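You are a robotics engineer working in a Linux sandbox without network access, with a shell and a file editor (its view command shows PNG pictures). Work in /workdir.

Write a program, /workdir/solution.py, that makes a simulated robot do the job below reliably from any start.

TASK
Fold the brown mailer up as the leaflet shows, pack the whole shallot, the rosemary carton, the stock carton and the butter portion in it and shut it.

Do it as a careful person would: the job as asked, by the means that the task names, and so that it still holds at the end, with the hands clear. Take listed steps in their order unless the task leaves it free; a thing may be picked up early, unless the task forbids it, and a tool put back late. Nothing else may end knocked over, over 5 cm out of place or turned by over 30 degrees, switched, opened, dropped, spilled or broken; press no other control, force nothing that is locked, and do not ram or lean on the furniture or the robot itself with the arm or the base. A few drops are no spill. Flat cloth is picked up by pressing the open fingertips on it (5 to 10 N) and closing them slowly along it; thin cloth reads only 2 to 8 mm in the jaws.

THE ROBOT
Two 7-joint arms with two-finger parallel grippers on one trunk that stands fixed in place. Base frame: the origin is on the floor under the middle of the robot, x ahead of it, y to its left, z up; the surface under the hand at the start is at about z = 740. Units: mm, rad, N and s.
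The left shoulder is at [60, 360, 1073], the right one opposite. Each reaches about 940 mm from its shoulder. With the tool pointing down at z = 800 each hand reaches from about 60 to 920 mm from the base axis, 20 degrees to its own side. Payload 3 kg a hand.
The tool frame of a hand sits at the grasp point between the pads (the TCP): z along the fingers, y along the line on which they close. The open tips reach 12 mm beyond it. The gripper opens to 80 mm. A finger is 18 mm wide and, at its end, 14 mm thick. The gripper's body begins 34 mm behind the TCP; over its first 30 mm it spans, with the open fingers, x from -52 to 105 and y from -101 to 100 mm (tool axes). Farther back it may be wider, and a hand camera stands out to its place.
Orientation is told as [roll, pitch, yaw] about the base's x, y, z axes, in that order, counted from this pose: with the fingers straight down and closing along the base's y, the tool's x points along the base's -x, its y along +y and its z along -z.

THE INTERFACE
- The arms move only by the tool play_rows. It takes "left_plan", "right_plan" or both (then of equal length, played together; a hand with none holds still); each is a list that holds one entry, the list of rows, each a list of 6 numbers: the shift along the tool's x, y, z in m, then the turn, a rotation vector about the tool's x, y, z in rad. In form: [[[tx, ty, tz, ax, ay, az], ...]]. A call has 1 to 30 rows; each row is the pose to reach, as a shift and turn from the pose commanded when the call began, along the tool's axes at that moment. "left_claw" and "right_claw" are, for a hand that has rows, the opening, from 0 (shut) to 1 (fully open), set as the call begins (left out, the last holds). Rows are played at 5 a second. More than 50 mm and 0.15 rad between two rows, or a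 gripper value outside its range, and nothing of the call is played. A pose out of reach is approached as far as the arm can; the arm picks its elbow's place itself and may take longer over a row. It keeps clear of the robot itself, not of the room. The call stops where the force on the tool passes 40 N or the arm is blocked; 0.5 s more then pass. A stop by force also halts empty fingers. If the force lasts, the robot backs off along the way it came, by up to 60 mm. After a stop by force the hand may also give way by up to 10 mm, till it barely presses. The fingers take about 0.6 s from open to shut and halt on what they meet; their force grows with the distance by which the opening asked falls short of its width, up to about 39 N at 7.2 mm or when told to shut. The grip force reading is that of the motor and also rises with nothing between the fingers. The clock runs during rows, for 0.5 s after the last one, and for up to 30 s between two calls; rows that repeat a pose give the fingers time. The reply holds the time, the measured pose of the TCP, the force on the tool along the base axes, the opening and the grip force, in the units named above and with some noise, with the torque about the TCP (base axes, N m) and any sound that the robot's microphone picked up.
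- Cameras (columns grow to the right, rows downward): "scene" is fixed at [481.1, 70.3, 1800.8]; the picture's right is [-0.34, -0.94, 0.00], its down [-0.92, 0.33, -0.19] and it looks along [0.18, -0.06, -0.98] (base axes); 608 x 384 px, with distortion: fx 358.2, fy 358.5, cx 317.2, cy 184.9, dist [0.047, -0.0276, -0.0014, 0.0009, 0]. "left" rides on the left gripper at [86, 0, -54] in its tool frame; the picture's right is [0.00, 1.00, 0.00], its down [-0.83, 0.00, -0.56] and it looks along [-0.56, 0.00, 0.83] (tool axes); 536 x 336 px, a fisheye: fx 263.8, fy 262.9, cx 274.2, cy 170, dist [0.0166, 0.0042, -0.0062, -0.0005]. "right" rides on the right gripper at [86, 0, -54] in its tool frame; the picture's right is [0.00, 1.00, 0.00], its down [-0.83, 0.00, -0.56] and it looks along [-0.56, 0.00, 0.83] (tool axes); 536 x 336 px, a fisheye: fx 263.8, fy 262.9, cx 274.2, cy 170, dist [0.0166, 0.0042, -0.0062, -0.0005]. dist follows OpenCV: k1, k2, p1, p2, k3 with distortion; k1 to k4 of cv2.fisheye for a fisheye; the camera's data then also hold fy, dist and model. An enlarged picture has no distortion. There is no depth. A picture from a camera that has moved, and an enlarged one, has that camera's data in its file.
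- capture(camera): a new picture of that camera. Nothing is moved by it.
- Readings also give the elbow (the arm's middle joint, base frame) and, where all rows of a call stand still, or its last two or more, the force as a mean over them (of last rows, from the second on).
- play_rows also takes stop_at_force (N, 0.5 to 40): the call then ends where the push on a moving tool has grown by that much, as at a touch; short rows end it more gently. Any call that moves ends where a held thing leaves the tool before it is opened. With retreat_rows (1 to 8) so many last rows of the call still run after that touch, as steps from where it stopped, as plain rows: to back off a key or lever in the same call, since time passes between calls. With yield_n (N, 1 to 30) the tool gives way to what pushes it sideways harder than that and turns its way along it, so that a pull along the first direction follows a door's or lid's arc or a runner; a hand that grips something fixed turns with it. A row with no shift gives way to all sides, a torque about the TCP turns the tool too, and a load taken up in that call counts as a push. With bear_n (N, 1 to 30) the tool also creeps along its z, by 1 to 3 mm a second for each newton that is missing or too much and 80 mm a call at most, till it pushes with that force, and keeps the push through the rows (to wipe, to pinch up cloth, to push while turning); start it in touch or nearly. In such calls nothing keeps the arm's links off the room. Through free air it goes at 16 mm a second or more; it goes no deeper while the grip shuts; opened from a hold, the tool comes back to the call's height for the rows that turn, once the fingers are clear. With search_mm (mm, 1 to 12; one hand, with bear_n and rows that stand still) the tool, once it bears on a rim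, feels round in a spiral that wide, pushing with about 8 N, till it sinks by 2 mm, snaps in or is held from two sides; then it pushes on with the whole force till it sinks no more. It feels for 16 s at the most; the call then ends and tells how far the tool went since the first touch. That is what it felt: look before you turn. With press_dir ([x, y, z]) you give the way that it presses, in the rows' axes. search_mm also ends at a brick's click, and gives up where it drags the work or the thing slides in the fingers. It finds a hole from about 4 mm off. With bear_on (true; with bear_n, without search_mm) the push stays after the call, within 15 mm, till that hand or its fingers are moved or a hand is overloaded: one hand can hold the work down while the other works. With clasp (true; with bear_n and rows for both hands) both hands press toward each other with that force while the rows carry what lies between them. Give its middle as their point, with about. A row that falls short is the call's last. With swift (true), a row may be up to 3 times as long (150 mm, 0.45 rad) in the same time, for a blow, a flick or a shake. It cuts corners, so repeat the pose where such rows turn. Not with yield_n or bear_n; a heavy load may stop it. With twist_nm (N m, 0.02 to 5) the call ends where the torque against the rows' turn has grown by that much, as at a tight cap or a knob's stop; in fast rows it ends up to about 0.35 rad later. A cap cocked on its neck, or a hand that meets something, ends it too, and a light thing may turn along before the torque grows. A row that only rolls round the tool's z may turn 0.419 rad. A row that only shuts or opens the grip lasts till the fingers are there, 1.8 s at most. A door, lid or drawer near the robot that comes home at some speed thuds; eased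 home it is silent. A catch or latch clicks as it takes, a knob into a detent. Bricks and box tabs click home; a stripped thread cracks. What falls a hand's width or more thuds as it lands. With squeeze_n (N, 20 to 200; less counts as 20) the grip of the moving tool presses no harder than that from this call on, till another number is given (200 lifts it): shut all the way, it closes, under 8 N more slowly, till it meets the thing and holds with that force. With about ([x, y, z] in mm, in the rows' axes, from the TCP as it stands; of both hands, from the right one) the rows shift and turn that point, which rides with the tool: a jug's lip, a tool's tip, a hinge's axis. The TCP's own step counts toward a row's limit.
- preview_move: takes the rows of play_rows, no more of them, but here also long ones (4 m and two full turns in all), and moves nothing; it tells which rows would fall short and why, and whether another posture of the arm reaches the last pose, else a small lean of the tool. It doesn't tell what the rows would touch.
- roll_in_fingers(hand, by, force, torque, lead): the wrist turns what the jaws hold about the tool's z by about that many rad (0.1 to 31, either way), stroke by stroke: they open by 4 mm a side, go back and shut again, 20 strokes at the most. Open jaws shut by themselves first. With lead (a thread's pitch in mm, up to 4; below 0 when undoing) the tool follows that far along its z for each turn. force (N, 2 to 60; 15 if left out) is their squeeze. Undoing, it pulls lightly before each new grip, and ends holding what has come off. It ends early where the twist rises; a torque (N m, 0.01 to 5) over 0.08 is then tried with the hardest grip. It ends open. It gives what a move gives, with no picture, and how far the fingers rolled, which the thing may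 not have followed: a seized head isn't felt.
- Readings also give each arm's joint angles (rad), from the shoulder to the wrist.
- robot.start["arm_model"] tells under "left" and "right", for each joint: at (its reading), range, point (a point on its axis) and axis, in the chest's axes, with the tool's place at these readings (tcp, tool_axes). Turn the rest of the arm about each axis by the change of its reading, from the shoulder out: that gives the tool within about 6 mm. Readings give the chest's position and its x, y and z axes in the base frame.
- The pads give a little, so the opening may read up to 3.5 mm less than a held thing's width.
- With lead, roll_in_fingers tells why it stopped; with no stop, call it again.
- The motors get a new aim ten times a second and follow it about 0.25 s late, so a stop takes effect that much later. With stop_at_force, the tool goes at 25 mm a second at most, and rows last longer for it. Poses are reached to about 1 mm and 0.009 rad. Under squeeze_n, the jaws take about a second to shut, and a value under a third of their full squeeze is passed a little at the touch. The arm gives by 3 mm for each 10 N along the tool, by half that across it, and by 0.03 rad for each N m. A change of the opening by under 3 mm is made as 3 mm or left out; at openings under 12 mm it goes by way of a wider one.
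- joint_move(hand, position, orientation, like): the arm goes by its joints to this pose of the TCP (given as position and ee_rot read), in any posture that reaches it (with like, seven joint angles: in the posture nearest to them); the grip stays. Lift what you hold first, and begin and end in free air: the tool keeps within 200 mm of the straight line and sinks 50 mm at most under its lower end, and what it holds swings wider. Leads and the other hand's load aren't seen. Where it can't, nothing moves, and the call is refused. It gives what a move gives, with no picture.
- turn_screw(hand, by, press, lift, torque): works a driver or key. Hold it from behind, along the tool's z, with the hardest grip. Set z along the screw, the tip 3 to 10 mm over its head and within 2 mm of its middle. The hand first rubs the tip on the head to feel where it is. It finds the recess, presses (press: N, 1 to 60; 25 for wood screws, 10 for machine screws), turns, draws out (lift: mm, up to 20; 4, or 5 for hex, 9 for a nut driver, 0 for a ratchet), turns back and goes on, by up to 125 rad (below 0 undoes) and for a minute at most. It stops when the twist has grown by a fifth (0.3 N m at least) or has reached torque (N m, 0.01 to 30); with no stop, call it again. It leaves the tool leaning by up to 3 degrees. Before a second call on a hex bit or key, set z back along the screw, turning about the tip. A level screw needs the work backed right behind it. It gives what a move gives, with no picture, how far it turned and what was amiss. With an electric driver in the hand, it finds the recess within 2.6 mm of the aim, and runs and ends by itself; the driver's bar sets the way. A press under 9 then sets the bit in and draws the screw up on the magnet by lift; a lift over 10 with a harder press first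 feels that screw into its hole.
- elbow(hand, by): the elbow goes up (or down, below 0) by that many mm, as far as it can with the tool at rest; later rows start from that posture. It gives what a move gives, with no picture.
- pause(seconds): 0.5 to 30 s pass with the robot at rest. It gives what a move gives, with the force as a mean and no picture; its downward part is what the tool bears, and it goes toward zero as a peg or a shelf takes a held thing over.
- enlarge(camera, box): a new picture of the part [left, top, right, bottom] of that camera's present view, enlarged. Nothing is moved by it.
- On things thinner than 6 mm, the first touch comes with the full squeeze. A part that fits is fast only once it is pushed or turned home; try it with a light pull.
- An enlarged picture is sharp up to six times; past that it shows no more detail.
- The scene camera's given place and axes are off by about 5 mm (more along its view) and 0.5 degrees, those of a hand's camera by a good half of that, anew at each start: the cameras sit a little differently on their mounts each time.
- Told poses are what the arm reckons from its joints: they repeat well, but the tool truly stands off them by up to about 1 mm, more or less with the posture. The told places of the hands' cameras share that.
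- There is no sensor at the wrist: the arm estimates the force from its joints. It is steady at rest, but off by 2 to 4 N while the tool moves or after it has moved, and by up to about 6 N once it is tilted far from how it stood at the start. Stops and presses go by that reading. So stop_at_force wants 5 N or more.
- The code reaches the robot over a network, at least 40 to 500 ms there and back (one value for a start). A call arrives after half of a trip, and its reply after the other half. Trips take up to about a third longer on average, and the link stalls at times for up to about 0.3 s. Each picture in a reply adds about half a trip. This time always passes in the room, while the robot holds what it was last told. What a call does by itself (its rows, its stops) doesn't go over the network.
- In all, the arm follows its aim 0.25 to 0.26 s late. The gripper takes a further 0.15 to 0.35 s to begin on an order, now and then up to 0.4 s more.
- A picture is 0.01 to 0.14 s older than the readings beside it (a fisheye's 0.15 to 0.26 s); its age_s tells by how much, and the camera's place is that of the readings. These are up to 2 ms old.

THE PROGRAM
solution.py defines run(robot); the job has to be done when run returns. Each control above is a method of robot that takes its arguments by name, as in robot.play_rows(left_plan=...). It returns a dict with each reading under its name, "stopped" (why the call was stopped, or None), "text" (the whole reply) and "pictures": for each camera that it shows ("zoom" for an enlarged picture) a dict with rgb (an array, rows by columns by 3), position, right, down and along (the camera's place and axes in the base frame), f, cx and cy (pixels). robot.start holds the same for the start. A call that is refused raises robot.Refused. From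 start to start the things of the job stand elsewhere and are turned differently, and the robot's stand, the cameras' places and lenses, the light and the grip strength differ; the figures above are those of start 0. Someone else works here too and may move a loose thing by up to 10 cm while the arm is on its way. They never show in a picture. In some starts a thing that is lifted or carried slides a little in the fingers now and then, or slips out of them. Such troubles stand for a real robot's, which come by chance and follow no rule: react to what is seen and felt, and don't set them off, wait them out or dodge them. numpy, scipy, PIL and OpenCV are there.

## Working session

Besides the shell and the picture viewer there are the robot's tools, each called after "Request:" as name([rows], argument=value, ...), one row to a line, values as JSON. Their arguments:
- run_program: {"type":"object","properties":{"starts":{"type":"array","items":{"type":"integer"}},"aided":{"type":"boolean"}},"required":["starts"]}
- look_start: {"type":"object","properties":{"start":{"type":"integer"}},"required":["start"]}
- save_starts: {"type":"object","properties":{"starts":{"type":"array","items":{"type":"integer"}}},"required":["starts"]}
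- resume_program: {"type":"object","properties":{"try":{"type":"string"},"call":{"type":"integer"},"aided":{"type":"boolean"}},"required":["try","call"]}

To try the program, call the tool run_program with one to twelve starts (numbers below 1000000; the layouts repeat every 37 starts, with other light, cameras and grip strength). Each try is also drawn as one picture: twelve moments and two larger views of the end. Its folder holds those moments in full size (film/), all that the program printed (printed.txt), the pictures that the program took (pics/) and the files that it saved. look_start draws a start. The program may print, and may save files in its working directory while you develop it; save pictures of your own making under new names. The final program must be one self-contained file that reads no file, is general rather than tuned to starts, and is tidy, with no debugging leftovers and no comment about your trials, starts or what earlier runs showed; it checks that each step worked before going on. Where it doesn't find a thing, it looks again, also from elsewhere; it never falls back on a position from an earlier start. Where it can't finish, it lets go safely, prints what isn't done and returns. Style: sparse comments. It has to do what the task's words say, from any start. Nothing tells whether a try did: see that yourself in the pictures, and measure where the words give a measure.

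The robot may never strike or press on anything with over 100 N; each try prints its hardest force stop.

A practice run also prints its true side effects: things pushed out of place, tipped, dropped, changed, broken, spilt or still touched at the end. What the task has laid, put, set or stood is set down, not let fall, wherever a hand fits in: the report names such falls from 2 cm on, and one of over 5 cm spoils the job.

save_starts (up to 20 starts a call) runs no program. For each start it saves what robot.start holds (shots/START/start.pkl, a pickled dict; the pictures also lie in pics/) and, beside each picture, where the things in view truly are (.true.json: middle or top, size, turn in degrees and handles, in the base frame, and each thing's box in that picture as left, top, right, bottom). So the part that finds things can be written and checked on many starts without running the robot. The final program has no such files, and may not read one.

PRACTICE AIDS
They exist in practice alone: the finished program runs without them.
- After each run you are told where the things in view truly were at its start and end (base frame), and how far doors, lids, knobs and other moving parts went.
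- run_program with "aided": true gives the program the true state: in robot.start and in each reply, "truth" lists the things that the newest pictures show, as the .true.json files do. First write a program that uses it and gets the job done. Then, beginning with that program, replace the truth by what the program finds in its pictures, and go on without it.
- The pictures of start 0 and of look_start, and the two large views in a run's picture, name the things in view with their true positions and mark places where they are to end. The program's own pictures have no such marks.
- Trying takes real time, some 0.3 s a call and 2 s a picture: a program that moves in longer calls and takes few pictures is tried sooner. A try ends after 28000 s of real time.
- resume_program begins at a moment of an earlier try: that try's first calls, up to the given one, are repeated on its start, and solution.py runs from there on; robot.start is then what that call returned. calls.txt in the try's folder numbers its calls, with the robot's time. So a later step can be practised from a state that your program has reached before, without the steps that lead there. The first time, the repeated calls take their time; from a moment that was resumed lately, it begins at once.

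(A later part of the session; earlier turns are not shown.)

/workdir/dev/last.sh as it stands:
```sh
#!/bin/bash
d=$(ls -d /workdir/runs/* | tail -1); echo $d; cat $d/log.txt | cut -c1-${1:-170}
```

Request:
resume_program(try="053_start5", call=86, aided=true)

```text
start 5: the program ran to its end; ended at 354 s after 27 calls; force stops 1, the hardest at 40 N; side effects: kit box front is still touched; picture: runs/054_start5/film.png
truly, at the start (base frame, mm): brown mailer middle [613.0, 9.0, 742.0], turned -172.0 degrees; whole shallot middle [640.0, 304.0, 755.0], turned -166.0 degrees; brown mailer inside top [614.0, 5.0, 743.0], turned -172.0 degrees; rosemary carton middle [480.0, 249.0, 751.0], turned -50.0 degrees; stock carton middle [588.0, -419.0, 751.0], turned 68.0 degrees; butter portion middle [448.0, -336.0, 751.0], turned 58.0 degrees; brown mailer right lid wing middle [523.0, -208.0, 742.0], turned to 0.0 degrees (shut 90.0, open 0.0); brown mailer front wall middle [599.0, 108.0, 742.0], turned to -0.0 degrees (shut 90.0, open 0.0); brown mailer lid middle [642.0, -189.0, 742.0], turned to -0.0 degrees (shut 90.0, open 0.0); brown mailer tuck flap middle [655.0, -283.0, 742.0], turned to 0.0 degrees (shut 90.0, open 0.0); brown mailer left front ear middle [734.0, 126.0, 742.0], turned to -0.0 degrees (shut 90.0, open 0.0); brown mailer right back ear middle [493.0, -109.0, 742.0], turned to -0.0 degrees (shut 90.0, open 0.0); brown mailer right front ear middle [465.0, 88.0, 742.0], turned to -0.0 degrees (shut 90.0, open 0.0); brown mailer back wall middle [628.0, -91.0, 742.0], turned to 0.0 degrees (shut 90.0, open 0.0); brown mailer left outer wall middle [752.0, 29.0, 742.0], turned to 0.0 degrees (shut 90.0, open 0.0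); brown mailer right outer wall middle [475.0, -11.0, 742.0], turned to 0.0 degrees (shut 90.0, open 0.0)
truly, at the end (base frame, mm): brown mailer middle [496.0, -4.0, 764.0], turned -90.0 degrees; whole shallot middle [690.0, 369.0, 755.0], turned 180.0 degrees; brown mailer inside top [500.0, -4.0, 764.0], turned -90.0 degrees; rosemary carton middle [541.0, 389.0, 751.0], turned 0.0 degrees; stock carton middle [588.0, -419.0, 751.0], turned 68.0 degrees; butter portion middle [439.0, -410.0, 751.0], turned 0.0 degrees; brown mailer front wall middle [421.0, -4.0, 816.0], turned to 53.5 degrees (shut 90.0, open 0.0); brown mailer left front ear middle [449.0, 106.0, 825.0], turned to 79.5 degrees (shut 90.0, open 0.0); brown mailer right inner wall middle [497.0, -213.0, 764.0], turned to -0.0 degrees (shut 90.0, open 0.0); brown mailer right wall top middle [497.0, -179.0, 764.0], turned to -0.0 degrees (shut 90.0, open 0.0); brown mailer left outer wall middle [495.0, 136.0, 765.0], turned to 0.4 degrees (shut 90.0, open 0.0); brown mailer right outer wall middle [496.0, -144.0, 764.0], turned to 0.6 degrees (shut 90.0, open 0.0); brown mailer right front ear middle [451.0, -114.0, 824.0], turned to 81.9 degrees (shut 90.0, open 0.0); brown mailer left back ear middle [556.0, 106.0, 786.0], turned to 81.9 degrees (shut 90.0, open 0.0); brown mailer left wall top middle [495.0, 171.0, 765.0], turned to -0.0 degrees (shut 90.0, open 0.0); brown mailer right back ear middle [560.0, -125.0, 782.0], turned to 58.7 degrees (shut 90.0, open 0.0)
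truly, parts that move: brown mailer right lid wing turns from 90 (shut) to 0 (open) degrees: 0 at the start, 0 to 67.4 on the way, 38 at the end; brown mailer front wall turns from 90 (shut) to 0 (open) degrees: -0 at the start, -0 to 90.7 on the way, 53.5 at the end; brown mailer lid turns from 90 (shut) to 0 (open) degrees: -0 at the start, -0.4 to -0 on the way, -0.4 at the end; brown mailer tuck flap turns from 90 (shut) to 0 (open) degrees: 0 at the start, 0 to 0 on the way, 0 at the end; brown mailer left front ear turns from 90 (shut) to 0 (open) degrees: -0 at the start, -0 to 134.6 on the way, 79.5 at the end; brown mailer right back ear turns from 90 (shut) to 0 (open) degrees: -0 at the start, -0 to 100.9 on the way, 58.7 at the end; brown mailer right front ear turns from 90 (shut) to 0 (open) degrees: -0 at the start, -0 to 138.2 on the way, 81.9 at the end; brown mailer back wall turns from 90 (shut) to 0 (open) degrees: 0 at the start, 0 to 78 on the way, 75.4 at the end
```

```bash
cd /workdir; dev/last.sh 190 | sed 's/ c(.*t[0-9]* / /'
```

```text
/workdir/runs/054_start5
9 hold l(-45 -68 55) F(-5 -5 18) w2.9 F=91 B=69 LFe=80 LBe=82  
12 e45 r(153 -50 35) F(-2 -1 -2) w0.0 F=91 LFe=80 RFe=44 LBe=82  
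13 e90 r(119 -26 35) F(1 -1 -2) w0.0 F=90 LFe=80 RFe=92 LBe=82  
14 e135 r(90 -27 34) F(0 1 -0) w0.0 F=90 B=69 LFe=80 RFe=138 LBe=82  
16 off l(-44 -68 55) F(-4 -4 16) w2.9 r(205 -39 85) F(-2 1 -1) w0.0 F=90 LFe=80 RFe=82 LBe=82  
18 e45 r(156 58 48) F(-0 2 -1) w0.0 F=90 LFe=80 RFe=82 LBe=82 RBe=36  
GAP 0
19 e90 r(126 35 56) F(5 2 -1) w0.0 F=89 LFe=80 RFe=82 LBe=82 RBe=77 LO=1 RW=24  
GAP 0
20 e135 r(93 41 55) F(20 3 -2) w0.0 F=87 B=75 LFe=80 RFe=82 RBe=101 LO=1 RW=67  
GAP 0
22 off l(-44 -67 52) F(-2 -2 11) w3.1 r(206 48 101) F(-2 -0 -1) w0.0 F=89 LFe=80 RFe=82 LBe=82 RBe=59 RW=38  
CALL 22
ABORT 24 stops so far: 1, the hardest at 40 N / stopped in row 8 (right hand): the force on the tool passed its limit at 40 N (the readings are from after the stop); the commanded pose is no
```

```bash
cd /workdir; ls; wc -l dev/*; cat dev/mk.sh dev/last.sh
```

```text
__pycache__
dev
pics
runs
shots
solution.py
start0
view
   69 dev/aid.py
   37 dev/box.py
   37 dev/clr.py
   15 dev/e1.py
   24 dev/e2.py
   21 dev/e3.py
   19 dev/e4.py
    2 dev/last.sh
   63 dev/lib.py
    2 dev/m.py
    2 dev/mk.sh
   14 dev/montage.py
    3 dev/off.py
   15 dev/pics.py
   70 dev/s1.py
   50 dev/s2.py
   92 dev/s3.py
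   10 dev/t1.py
   27 dev/util.py
  572 total
#!/bin/bash
cd /workdir; cat dev/lib.py "$@" > solution.py; python3 -m py_compile solution.py
#!/bin/bash
d=$(ls -d /workdir/runs/* | tail -1); echo $d; cat $d/log.txt | cut -c1-${1:-170}
```

```bash
cd /workdir; cat dev/lib.py dev/aid.py dev/box.py
```

```text
import numpy as np, cv2
from scipy.spatial.transform import Rotation as Rot
R0 = np.diag([-1.0, 1.0, -1.0])
def rotv(v): return Rot.from_rotvec(np.asarray(v,float)).as_matrix()
def logv(R): return Rot.from_matrix(R).as_rotvec()
def Rx(a): return rotv([np.radians(a),0,0])
def Ry(a): return rotv([0,np.radians(a),0])
def Rz(a): return rotv([0,0,np.radians(a)])
def pose(p,R=np.eye(3)):
    T=np.eye(4); T[:3,:3]=R; T[:3,3]=p; return T
inv=np.linalg.inv
def blend(A,B,t):
    return pose(A[:3,3]+(B[:3,3]-A[:3,3])*t, A[:3,:3]@rotv(logv(A[:3,:3].T@B[:3,:3])*t))
NEUTRAL={'left':-np.pi/2,'right':np.pi/2}
def split(h,T):
    Q=T[:3,:3]@R0; z=Q[:,2]; ax=np.array([-z[1],z[0],0.0]); n=np.linalg.norm(ax)
    sw=ax/n*np.arctan2(n,z[2]) if n>1e-9 else ax*0
    W=rotv(-sw)@Q; yaw=np.arctan2(W[1,0],W[0,0])
    return np.r_[T[:3,3],sw[:2],(yaw-NEUTRAL[h]+np.pi)%(2*np.pi)-np.pi+NEUTRAL[h]]
def join(x): return pose(x[:3],rotv([x[3],x[4],0])@rotv([0,0,x[5]])@R0)
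def gap(A,B): return np.linalg.norm(A[:3,3]-B[:3,3]), np.linalg.norm(logv(A[:3,:3].T@B[:3,:3]))
def notes(r): return ' / '.join(l for l in r['text'].split('\n') if not l.startswith(('left_','right_','time','chest')) and 'joints allow' not in l)
class Bot:
    def __init__(s,robot):
        s.robot=robot; s.r=dict(robot.start); s.cmd={h:s.at(h) for h in ('left','right')}; s.n=0
    def at(s,h): return pose(s.r[h+'_position'],Rot.from_euler('xyz',s.r[h+'_ee_rot']).as_matrix()@R0)
    def force(s,h): return np.array(s.r[h+'_wrist_force'])
    def take(s,r):
        s.n+=1; s.r.update(r); return r
    def play(s,plans,claws={},**kw):
        a=dict(kw)
        for h,P in plans.items():
            I=inv(s.cmd[h]); a[h+'_plan']=[[[float(v) for v in np.r_[(I@T)[:3,3]/1000,logv((I@T)[:3,:3])]] for T in P]]
            if h in claws: a[h+'_claw']=float(claws[h])
        r=s.take(s.robot.play_rows(**a))
        for h,P in plans.items():
            d,an=gap(P[-1],s.at(h))
            if (d>12 or an>0.08) and not r['stopped'] and not kw: print('SHORT',h,round(d),round(an,2),notes(r)); d=99
            s.cmd[h]=s.at(h) if r['stopped'] or d>12 or 'bear_n' in kw or 'yield_n' in kw else P[-1]
        if r['stopped'] and 'passed its limit' in r['text']: s.cmd={h:s.at(h) for h in s.cmd}
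        return r
    def go(s,left=None,right=None,v=45,w=0.14,claws={},hold=0,**kw):
        W={h:(P if isinstance(P,list) else [P]) for h,P in (('left',left),('right',right)) if P is not None}
        K=max(len(P) for P in W.values()); rows={h:[] for h in W}; last={h:s.cmd[h] for h in W}
        for k in range(K):
            tg={h:W[h][min(k,len(W[h])-1)] for h in W}
            a={h:split(h,last[h]) for h in W}; d={h:split(h,tg[h])-a[h] for h in W}
            n=max(1,int(np.ceil(max(max(np.linalg.norm(x[:3])/v,(np.linalg.norm(x[3:5])+abs(x[5]))/w) for x in d.values())-1e-6)))
            for h in W: rows[h]+=[join(a[h]+d[h]*(i+1)/n) for i in range(n)]
            last=tg
        for h in W: rows[h]+=[rows[h][-1]]*hold
        N=len(rows[h])
        for i in range(0,N,30):
            r=s.play({h:rows[h][i:i+30] for h in W},claws if i==0 else {},**kw)
            if r['stopped']: break
        return r
    def claw(s,h,c,n=4,**kw): return s.play({h:[s.cmd[h]]*n},{h:c},**kw)
    def pic(s,c): s.n+=1; return s.robot.capture(camera=c)['pictures'][c]
    def zoom(s,c,box): s.n+=1; return s.robot.enlarge(camera=c,box=[int(v) for v in box])['pictures']['zoom']
    def truth(s): return {t['name']:t for t in s.r.get('truth',[])}
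    def show(s,h,tag=''):
        print(s.n,tag,h,s.r[h+'_position'],'F',s.r[h+'_wrist_force'],'T',s.r[h+'_torque'],'w',s.r[h+'_grip_width'],s.r['stopped'] or '')
def down(p,yaw=0,pitch=0,roll=0): return pose(p,Rz(yaw)@Ry(pitch)@Rx(roll)@R0)
SHORT={'front wall':'F','back wall':'B','lid':'lid','tuck flap':'tuck','left front ear':'LFe','right front ear':'RFe','left back ear':'LBe','right back ear':'RBe','left outer wall':'LO','right outer wall':'RO','left wall top':'LT','right wall top':'RT','left inner wall':'LI','right inner wall':'RI','left lid wing':'LW','right lid wing':'RW'}
def angles(b):
    t=b.truth(); m=t.get('brown mailer',{})
    return ' '.join(f"{v}={t['brown mailer '+k]['now']:.0f}" for k,v in SHORT.items() if 'brown mailer '+k in t and abs(t['brown mailer '+k]['now'])>0.5)+f" | {m.get('centre')} {m.get('yaw')} {m.get('tilt')}"
def true_frame(b):
    t=b.truth(); m=t['brown mailer']; c=np.array(m['centre'],float); a=m['yaw']
    loc={'left outer wall':(-108.2,0),'right outer wall':(108.2,0),'front wall':(0,-69),'back wall':(0,69)}
    for k,l in (('left inner wall',(-178,0)),('right inner wall',(178,0)),('lid',(0,132.2)),('tuck flap',(0,266.6))):
        if 'brown mailer '+k in t and abs(t['brown mailer '+k]['pivot'][2]-741.6)<1.5: loc[k]=l
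    A=[(0,0)];B=[c[:2]]
    for k,l in loc.items():
        if 'brown mailer '+k in t: A.append(l); B.append(t['brown mailer '+k]['pivot'][:2])
    A=np.array(A,float);B=np.array(B,float)
    if len(A)>2:
        a0=A-A.mean(0); b0=B-B.mean(0); a=np.degrees(np.arctan2((a0[:,0]*b0[:,1]-a0[:,1]*b0[:,0]).sum(),(a0*b0).sum()))
        c[:2]=B.mean(0)-Rz(a)[:2,:2]@A.mean(0)
    return pose([c[0],c[1],740],Rz(a))
def st(b,h,tag='',M=None):
    p=np.array(b.r[h+'_position']); F=b.force(h)
    if M is not None: p=(inv(M)@np.r_[p,1])[:3]; F=M[:3,:3].T@F
    snd=notes(b.r).replace("the force on the tool changed by as much as was asked; the commanded pose now lies on the row's line, as far along as the tool got",'touch')
    print(b.n,tag,h[0],np.round(p,1).tolist(),'F',np.round(F,1).tolist(),'w',b.r[h+'_grip_width'],angles(b),snd)
def tip(M,u,v,z,cam=0,lu=0,lv=0,at=(0,0,12)):
    R=M[:3,:3]@rotv(np.radians([-lv,lu,0]))@Rz(180+cam)@R0
    return pose((M@[u,v,z,1])[:3]-R@np.array(at,float),R)
import builtins
_LOG=open('log.txt','w',buffering=1)
def print(*a): builtins.print(*a,file=_LOG)
def c_(a): return np.cos(np.radians(a))
def s_(a): return np.sin(np.radians(a))
def press(b,h,T,n=20):
    up=pose([0,0,10])@T; b.go(**{h:up})
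    b.go(**{h:pose([0,0,-5])@T},v=2,stop_at_force=6)
    return b.play({h:[b.cmd[h]]*3},bear_n=n,bear_on=True,press_dir=[float(x) for x in b.cmd[h][:3,:3].T@[0,0,-1]])
def _box(x0,x1,y0,y1,z0,z1): return np.array([[x0,y0,z0],[x1,y1,z1]],float)
HANDBOX=[_box(-24,24,-104,104,-115,-34),_box(-52,-28,-16,16,-85,-44),_box(76,113,-16,16,-85,-48),_box(24,80,-8,8,-100,-68),_box(-45,45,-45,45,-260,-105),_box(-30,30,-92,92,-165,-115),_box(-10,10,-60,60,-34,12)]
_PTS=np.concatenate([np.stack(np.meshgrid(*[np.linspace(B[0,i],B[1,i],max(2,int((B[1,i]-B[0,i])/14))) for i in range(3)]),-1).reshape(-1,3) for B in HANDBOX])
def hand_gap(A,B):
    d=1e9
    for T in (inv(A)@B,inv(B)@A):
        P=_PTS@T[:3,:3].T+T[:3,3]
        for X in HANDBOX: d=min(d,np.linalg.norm(np.maximum(0,np.maximum(X[0]-P,P-X[1])),axis=1).min())
    return d
_play=Bot.play
def _checked(s,plans,claws={},**kw):
    n=len(next(iter(plans.values())))
    g=min(hand_gap(*[plans[h][i] if h in plans else s.cmd[h] for h in ('left','right')]) for i in list(range(0,n,3))+[n-1])
    if g<15: print('GAP',round(g))
    r=_play(s,plans,claws,**kw)
    if 'would meet' in r['text'] or (r['stopped'] and 'stop_at_force' not in kw): print('ABORT',s.n,notes(r)[:200]); raise Quit
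    return r
Bot.play=_checked
class Quit(Exception): pass
def run(robot):
    b=Bot(robot)
    try: main(b)
    except Quit: b.pic('scene'); b.pic('left'); b.pic('right')
def lean_on(b,h,T,n=20):
    b.go(**{h:pose([0,0,8])@T},v=20,hold=1); f0=b.force(h)[2]
    b.go(**{h:pose([0,0,-n*0.22])@T},v=4,hold=2)
    f=b.force(h)[2]-f0
    if abs(f-n)>4: b.go(**{h:pose([0,0,(f-n)*0.25])@b.cmd[h]},hold=2)
def st2(b,tag,M):
    o=[]
    for h in ('left','right'):
        p=(inv(M)@np.r_[b.r[h+'_position'],1])[:3]; F=M[:3,:3].T@b.force(h)
        o.append(h[0]+'(%.1f %.1f %.1f) F(%.0f %.0f %.0f)'%(*p,*F))
    d=inv(M)@true_frame(b)
    print(b.n,tag,*o,angles(b).split('|')[0],'d(%.1f %.1f %.1f)'%(d[0,3],d[1,3],np.degrees(np.arctan2(d[1,0],d[0,0]))),'z',b.truth()['brown mailer']['centre'][2],notes(b.r)[:90])
SHOWQ=False
def fold(u,v,nu,nv,a):
    p=np.array([u,v,1.6]); R=rotv(np.radians(a)*np.array([nv,-nu,0.0]))
    return pose(p-R@p,R)
fF=lambda a: fold(0,-69,0,-1,a)
fB=lambda a: fold(0,69,0,1,a)
fL=lambda a: fold(0,132.2,0,1,a)
fT=lambda a: fold(0,266.6,0,1,a)
fE=lambda s,a: fold(s*105,0,s,0,a)
fW=lambda s,a: fold(s*97,0,s,0,a)
fO=lambda s,a: fold(s*108.2,0,s,0,a)
fI=lambda s,a,c: fold(s*171.3,0,s,0,a)@fold(s*178,0,s,0,c)
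def axes(x,z):
    x=np.array(x,float); z=np.array(z,float); z/=np.linalg.norm(z); x=x-z*(x@z); x/=np.linalg.norm(x)
    return np.c_[x,np.cross(z,x),z]
def gripF(u,cam,depth=22,lean=0):
    R=axes([cam,0,0],[-s_(lean),c_(lean),0])
    return pose([u,-132+depth-12,1.6],R)
def back(T,d): return T@pose([0,0,-d])
def up(T,d): return pose([0,0,d])@T
def ang(b,k): return b.truth().get('brown mailer '+k,{}).get('now',np.nan)
def wait(b,s): b.take(b.robot.pause(seconds=s))
def frame3(b):
    m=b.truth()['brown mailer']; return m['centre'],m['yaw'],m['tilt']
def st3(b,tag,M,hs=('left','right')):
    o=[]
    for h in hs:
        p=(inv(M)@np.r_[b.r[h+'_position'],1])[:3]; F=M[:3,:3].T@b.force(h)
        o.append(h[0]+'(%.0f %.0f %.0f) F(%.0f %.0f %.0f) w%.1f'%(*p,*F,b.r[h+'_grip_width'])+(' q'+str(np.round(np.degrees(b.r[h+'_joint angles'])).astype(int).tolist()).replace(' ','') if SHOWQ else ''))
    m=b.truth().get('brown mailer'); c=''
    if m: c='c(%.0f %.0f %.0f) y%.0f t%.0f'%(*(inv(M)@np.r_[m['centre'],1])[:3],(m['yaw']-np.degrees(np.arctan2(M[1,0],M[0,0]))+180)%360-180,m['tilt'])
    print(b.n,tag,*o,angles(b).split('|')[0],c,notes(b.r)[:90])
def rows_of(b,h,P):
    I=inv(b.cmd[h]); return [[[float(v) for v in np.r_[(I@T)[:3,3]/1000,logv((I@T)[:3,:3])]] for T in P]]
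def preview(b,**plans):
    r=b.robot.preview_move(**{h+'_plan':rows_of(b,h,P) for h,P in plans.items()}); b.n+=1
    return r['text']
```

```bash
cd /workdir; cat dev/s2.py dev/s3.py dev/m.py
```

```text
def lerp(keys,n):
    keys=np.array(keys,float)
    return [k0+(k1-k0)*t for k0,k1 in zip(keys,keys[1:]) for t in np.linspace(0,1,n+1)[1:]]
SG={'left':1,'right':-1}
def home(h): return down([450,380*SG[h],1000],0)
def far(h): return down([330,600*SG[h],1050],0)
def high(T,z=1060): return up(T,max(0,z-T[2,3]))
def near_yaw(h,a,per=180):
    c=-45*SG[h]; return (a-c+per/2)%per-per/2+c
def move_item(b,h,name,xy,yaw,z=0):
    t=b.truth()[name]; c=t['centre']; a=near_yaw(h,t['yaw']); a2=near_yaw(h,yaw)
    b.go(**{h:[down([c[0],c[1],880],a),down([c[0],c[1],755],a)]},claws={h:0.9},hold=1); b.claw(h,0,6,squeeze_n=25)
    b.go(**{h:[down([c[0],c[1],820],a),down([*xy,820],a2),down([*xy,756+z],a2)]},hold=1); b.claw(h,0.9,4,squeeze_n=200)
    b.go(**{h:down([*xy,900],a2)})
def mframe(x,y,a): return pose([x,y,740],Rz(a))
def drag(b,h,A,B,G,pv=90):
    a0=np.degrees(np.arctan2(A[1,0],A[0,0])); d=inv(A)@B; da=np.degrees(np.arctan2(d[1,0],d[0,0]))
    p0,p1=(A@[0,pv,0,1])[:3],(B@[0,pv,0,1])[:3]
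    n=int(max(2,abs(da)/4,np.linalg.norm(p1-p0)/15))
    b.go(**{h:[up(pose(p0+(p1-p0)*t,Rz(a0+da*t))@pose([0,-pv,0])@G,3) for t in np.linspace(0,1,n+1)]+[B@G]},hold=1)
def grab_front(b,h,o,s,MB):
    M=true_frame(b); G=gripF(s*26,s)
    T=M@fF(55)@G
    b.go(**{h:[up(back(T,60),60),back(T,40)],o:home(o)},claws={h:0.4,o:1})
    b.go(**{h:T},v=15,hold=1); b.claw(h,0,5); st3(b,'pinch',M)
    drag(b,h,M,MB,fF(55)@G)
def back_fold(b,h,o,s,M):
    G=gripF(s*26,s)
    H=lambda v,z: tip(M,0,v,z,90,0,27,(9,0,12))
    b.go(**{o:[H(308,120),H(308,12)]})
    b.go(**{o:H(308,3.2-7)},v=2,hold=1); st3(b,'hold',M); print('CALL',b.n)
    P=lambda B,F,c=0: M@fold(0,69,0,-1,B)@pose([0,-c,0])@fF(F)@G
    def run(keys,n=5,**kw):
        for k0,k1 in zip(keys,keys[1:]):
            b.go(**{h:[P(*k) for k in lerp([k0,k1],n)]},v=12,w=0.08,hold=1); st3(b,str(k1),M,[h])
    run([(0,55,0),(10,60,-2),(20,65,-4),(45,55,-4),(70,28,-4),(87,12,-7)])
    b.go(**{o:[H(310,20),H(370,120),down([330,600*SG[o],1050],0)]}); st3(b,'free',M); print('CALL',b.n)
    run([(87,12,-7),(110,15,-7),(125,15,-7),(138,15,-7)])
    b.pic('scene'); wait(b,12)
    run([(138,15,-7),(110,15,-6),(85,20,-3),(60,30,0),(30,45,0),(0,70,0)])
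    run([(0,70,0),(0,100,0),(0,115,0),(0,127,0)])
    wait(b,12)
    run([(0,127,0),(0,75,0)]); b.claw(h,0.4,4); st3(b,'open',M,[h])
    b.go(**{h:[back(b.cmd[h],60),home(h)]}); st3(b,'away',M,[h]); print('CALL',b.n)
def turn(b,h,s,MC):
    M=true_frame(b); G=gripF(s*26,s); T=M@fF(75)@G
    o='left' if h=='right' else 'right'; b.go(**{o:far(o)})
    b.go(**{h:[high(back(T,60)),back(T,40)]},claws={h:0.4}); b.go(**{h:T},v=15,hold=1); b.claw(h,0,5); st3(b,'pinch',M,[h])
    b.go(**{h:M@fF(88)@G})
    drag(b,h,M,MC,fF(88)@G,0); st3(b,'turned',MC,[h]); print('CALL',b.n)
def touch(M,R,p,n,half=(9,13.5)):
    Rm=M[:3,:3].T@R
    d=max(abs(Rm[:,0]@n)*half[0]+abs(Rm[:,1]@n)*half[1],0)
    return pose((M@np.r_[p+n*d,1])[:3]-R[:,2]*12,R)
def contact(M,R,X,p,poly,w=0):
    n=-X[:3,2]; T=pose((M@X@np.r_[p,1])[:3]-R[:,2]*12,R)
    H=hand_parts(w); Q=np.r_[H['tip'],H['fing']]; I=inv(M@X)@T; Q=Q@I[:3,:3].T+I[:3,3]
    Z=Q.copy(); Z[:,2]=1.6; ins=_pdist(Z,poly)<-1.0
    return pose(M[:3,:3]@n*(Q[ins,2].max() if ins.any() else 0))@T
def HF(M,h,a=90): return M@fF(a)@gripF(-SG[h]*45,-SG[h],21,25)
def let_go(b,h,M,a0):
    b.go(**{h:[HF(M,h),HF(M,h,a0)]},v=4); b.claw(h,0.3,3); b.go(**{h:[back(HF(M,h,a0),100),side(M,h)]})
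def hold_front(b,h,M,a0=75):
    s=-SG[h]
    if b.r[h+'_grip_width']<10 and b.cmd[h][2,3]<830:
        b.go(**{h:M@fF(a0)@gripF(s*26,s)}); b.claw(h,0.3,3)
    else: b.go(**{h:[back(HF(M,h,a0),130),back(HF(M,h,a0),40)]},claws={h:0.3})
    b.go(**{h:HF(M,h,a0)},v=15,hold=1); b.claw(h,0,4)
    b.go(**{h:HF(M,h)}); b.go(**{h:up(HF(M,h),-7)},v=2,hold=1); st3(b,'hold',M,[h])
def side(M,h): return tip(M,-SG[h]*330,-60,190,270-SG[h]*45)
def ear_pose(M,s,back_,A,e,extra=0):
    I=np.interp
    if back_:
        R=tip(M,0,0,0,270+s*I(e,[20,100],[45,0]),s*I(e,[20,120],[33,12]),I(e,[0,30,120],[3,-12,-8]))[:3,:3]
        X=fB(A)@fE(s,e)
        return pose(M[:3,:3]@X[:3,2]*-extra)@contact(M,R,X,[s*(105+I(e,[0,60],[53,47])),69+I(e,[0,60],[38,34]),0],[(s*u,v) for u,v in _EAR])
    X=fF(A)@fE(s,e); R=tip(M,0,0,0,0 if s>0 else 180,s*25)[:3,:3]
    return touch(M,R,(X@[s*(105+I(e,[0,40],[50,45])),-96,-extra,1])[:3],-X[:3,2])
def ear(b,w,s,M,back_,A,top=135):
    T=lambda e,x=0: ear_pose(M,s,back_,A,e,x)
    out=lambda X,d,z=0: pose(M[:3,:3]@[s*d,0,z])@X
    S=T(0,8 if back_ else 12)
    b.go(**{w:[out(S,80,60),out(S,35,8),S]},v=25,claws={w:0})
    for e0,e1 in ((0,45),(45,90),(90,top)):
        b.go(**{w:[T(e) for e in np.linspace(e0,e1,7)[1:]]},v=8,hold=1); st3(b,f'e{e1}',M,[w])
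    wait(b,10)
    b.go(**{w:[T(e) for e in np.arange(top-10,59,-10)]+[out(T(60),60,50)]},v=15); st3(b,'off',M)
def finger(M,s,u,z,w,v=-5,corner=13.5,lean=0):
    R=tip(M,0,0,0,270,s*lean)[:3,:3]; y=np.sign(-s*(M[:3,0]@R[:,1]))
    return pose((M@[s*u,v,z,1])[:3]-R@[0,y*(w/2+corner),12],R)
def chain_pt(O,T,I,r):
    p=fO(1,O)@fI(1,T,I)@[178+r,0,0,1]; return p[0],p[2]
def chain_lift(b,w,h,s,M,locked,W=48):
    G=lambda u,z,l=8: finger(M,s,u,z,W,lean=l)
    H=lambda a=90: HF(M,h,a)
    L=[up(H(),z) for z in (2,23,15,7,0)] if locked else [up(H(75),3),up(H(72),42),up(H(74),28),up(H(77),14),H(80)]
    b.go(**{h:[H()]+L[:2]},v=10,hold=1)
    b.go(**{w:[G(262,90),G(250,14)]},claws={w:W/80}); b.pic(w)
    b.go(**{w:G(236,14)},v=3,hold=1); st3(b,'edge',M)
    b.go(**{w:[G(235,17),G(231,22),G(225,30)],h:L[2:]},v=4,hold=1); st3(b,'down',M)
    b.go(**{h:[H(),up(H(),-7)]},v=3,hold=1); st3(b,'press',M)
    for K in (((25,116,8),(35,112,5),(50,108,0)),((70,108,0),(90,108,0)),((105,107,0),(116,105,0))):
        b.go(**{w:[G(108+R*c_(a),R*s_(a),l) for a,R,l in K]},v=6,hold=1); st3(b,f'a{K[-1][0]}',M,[w])
def chain_roll(b,w,s,M,W=48):
    def path(a,O=90):
        T=a*0.6
        if a<=90: return finger(M,s,*chain_pt(O,T,a-T,51),W)
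        return finger(M,s,*chain_pt(O,T,a-T,37.5),W,corner=0)
    b.pic(w); f0=b.force(w)[2]
    b.go(**{w:[path(a) for a in range(63,85,3)]},hold=1); st3(b,'r84',M,[w])
    for a in range(90,136,5):
        b.go(**{w:path(a)},v=1.5,hold=1)
        for i in range(15):
            if b.force(w)[2]-f0<13: break
            wait(b,2)
        st3(b,f'r{a} {i}',M,[w])
def click(b,w,s,M):
    T=lambda z,u=105: tip(M,s*u,-5,z,270)
    for u,z,W in ((102,33,36),(103,30,26),(104,27,18)):
        b.go(**{w:T(z,u)},v=2,claws={w:W/80},hold=2); st3(b,f'W{W}',M,[w])
    for W in (9,8,7):
        b.go(**{w:T(25)},v=2,claws={w:18/80},hold=2)
        heard='click' in b.claw(w,W/80,5)['text']; st3(b,f'W{W}',M,[w])
        heard|='click' in b.go(**{w:T(13)},v=1.5,hold=2)['text']; st3(b,'z13',M,[w])
        for i in range(4):
            wait(b,3); st3(b,'  w',M,[w]); heard|='click' in b.r['text']
            if heard: break
        if heard: break
    b.go(**{w:T(10)},v=1.5,hold=2); wait(b,6); st3(b,'set',M,[w])
    b.go(**{w:T(23)},v=4); b.claw(w,0.35,3); b.go(**{w:[T(110),side(M,w)]}); st3(b,'done',M,[w])
def walls1(b):
    M=true_frame(b)
    hold_front(b,'right',M); M=true_frame(b)
    b.go(left=[down([480,330,1000],-90)])
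    ear(b,'left',-1,M,False,90); ear(b,'left',-1,M,True,65); b.go(left=side(M,'left')); print('CALL',b.n)
def walls2(b):
    M=true_frame(b); b.go(left=side(M,'left'))
    let_go(b,'right',M,76); M=true_frame(b); hold_front(b,'left',M); b.pic('right')
    ear(b,'right',1,M,False,90); ear(b,'right',1,M,True,68); print('CALL',b.n)
    chain_lift(b,'right','left',1,M,False); print('CALL',b.n); chain_roll(b,'right',1,M); click(b,'right',1,M); print('CALL',b.n)
    let_go(b,'left',M,90); M=true_frame(b); hold_front(b,'right',M,90)
    chain_lift(b,'left','right',-1,M,True); print('CALL',b.n); chain_roll(b,'left',-1,M); click(b,'left',-1,M); print('CALL',b.n)
def main(b):
    walls2(b); b.pic('scene')
```

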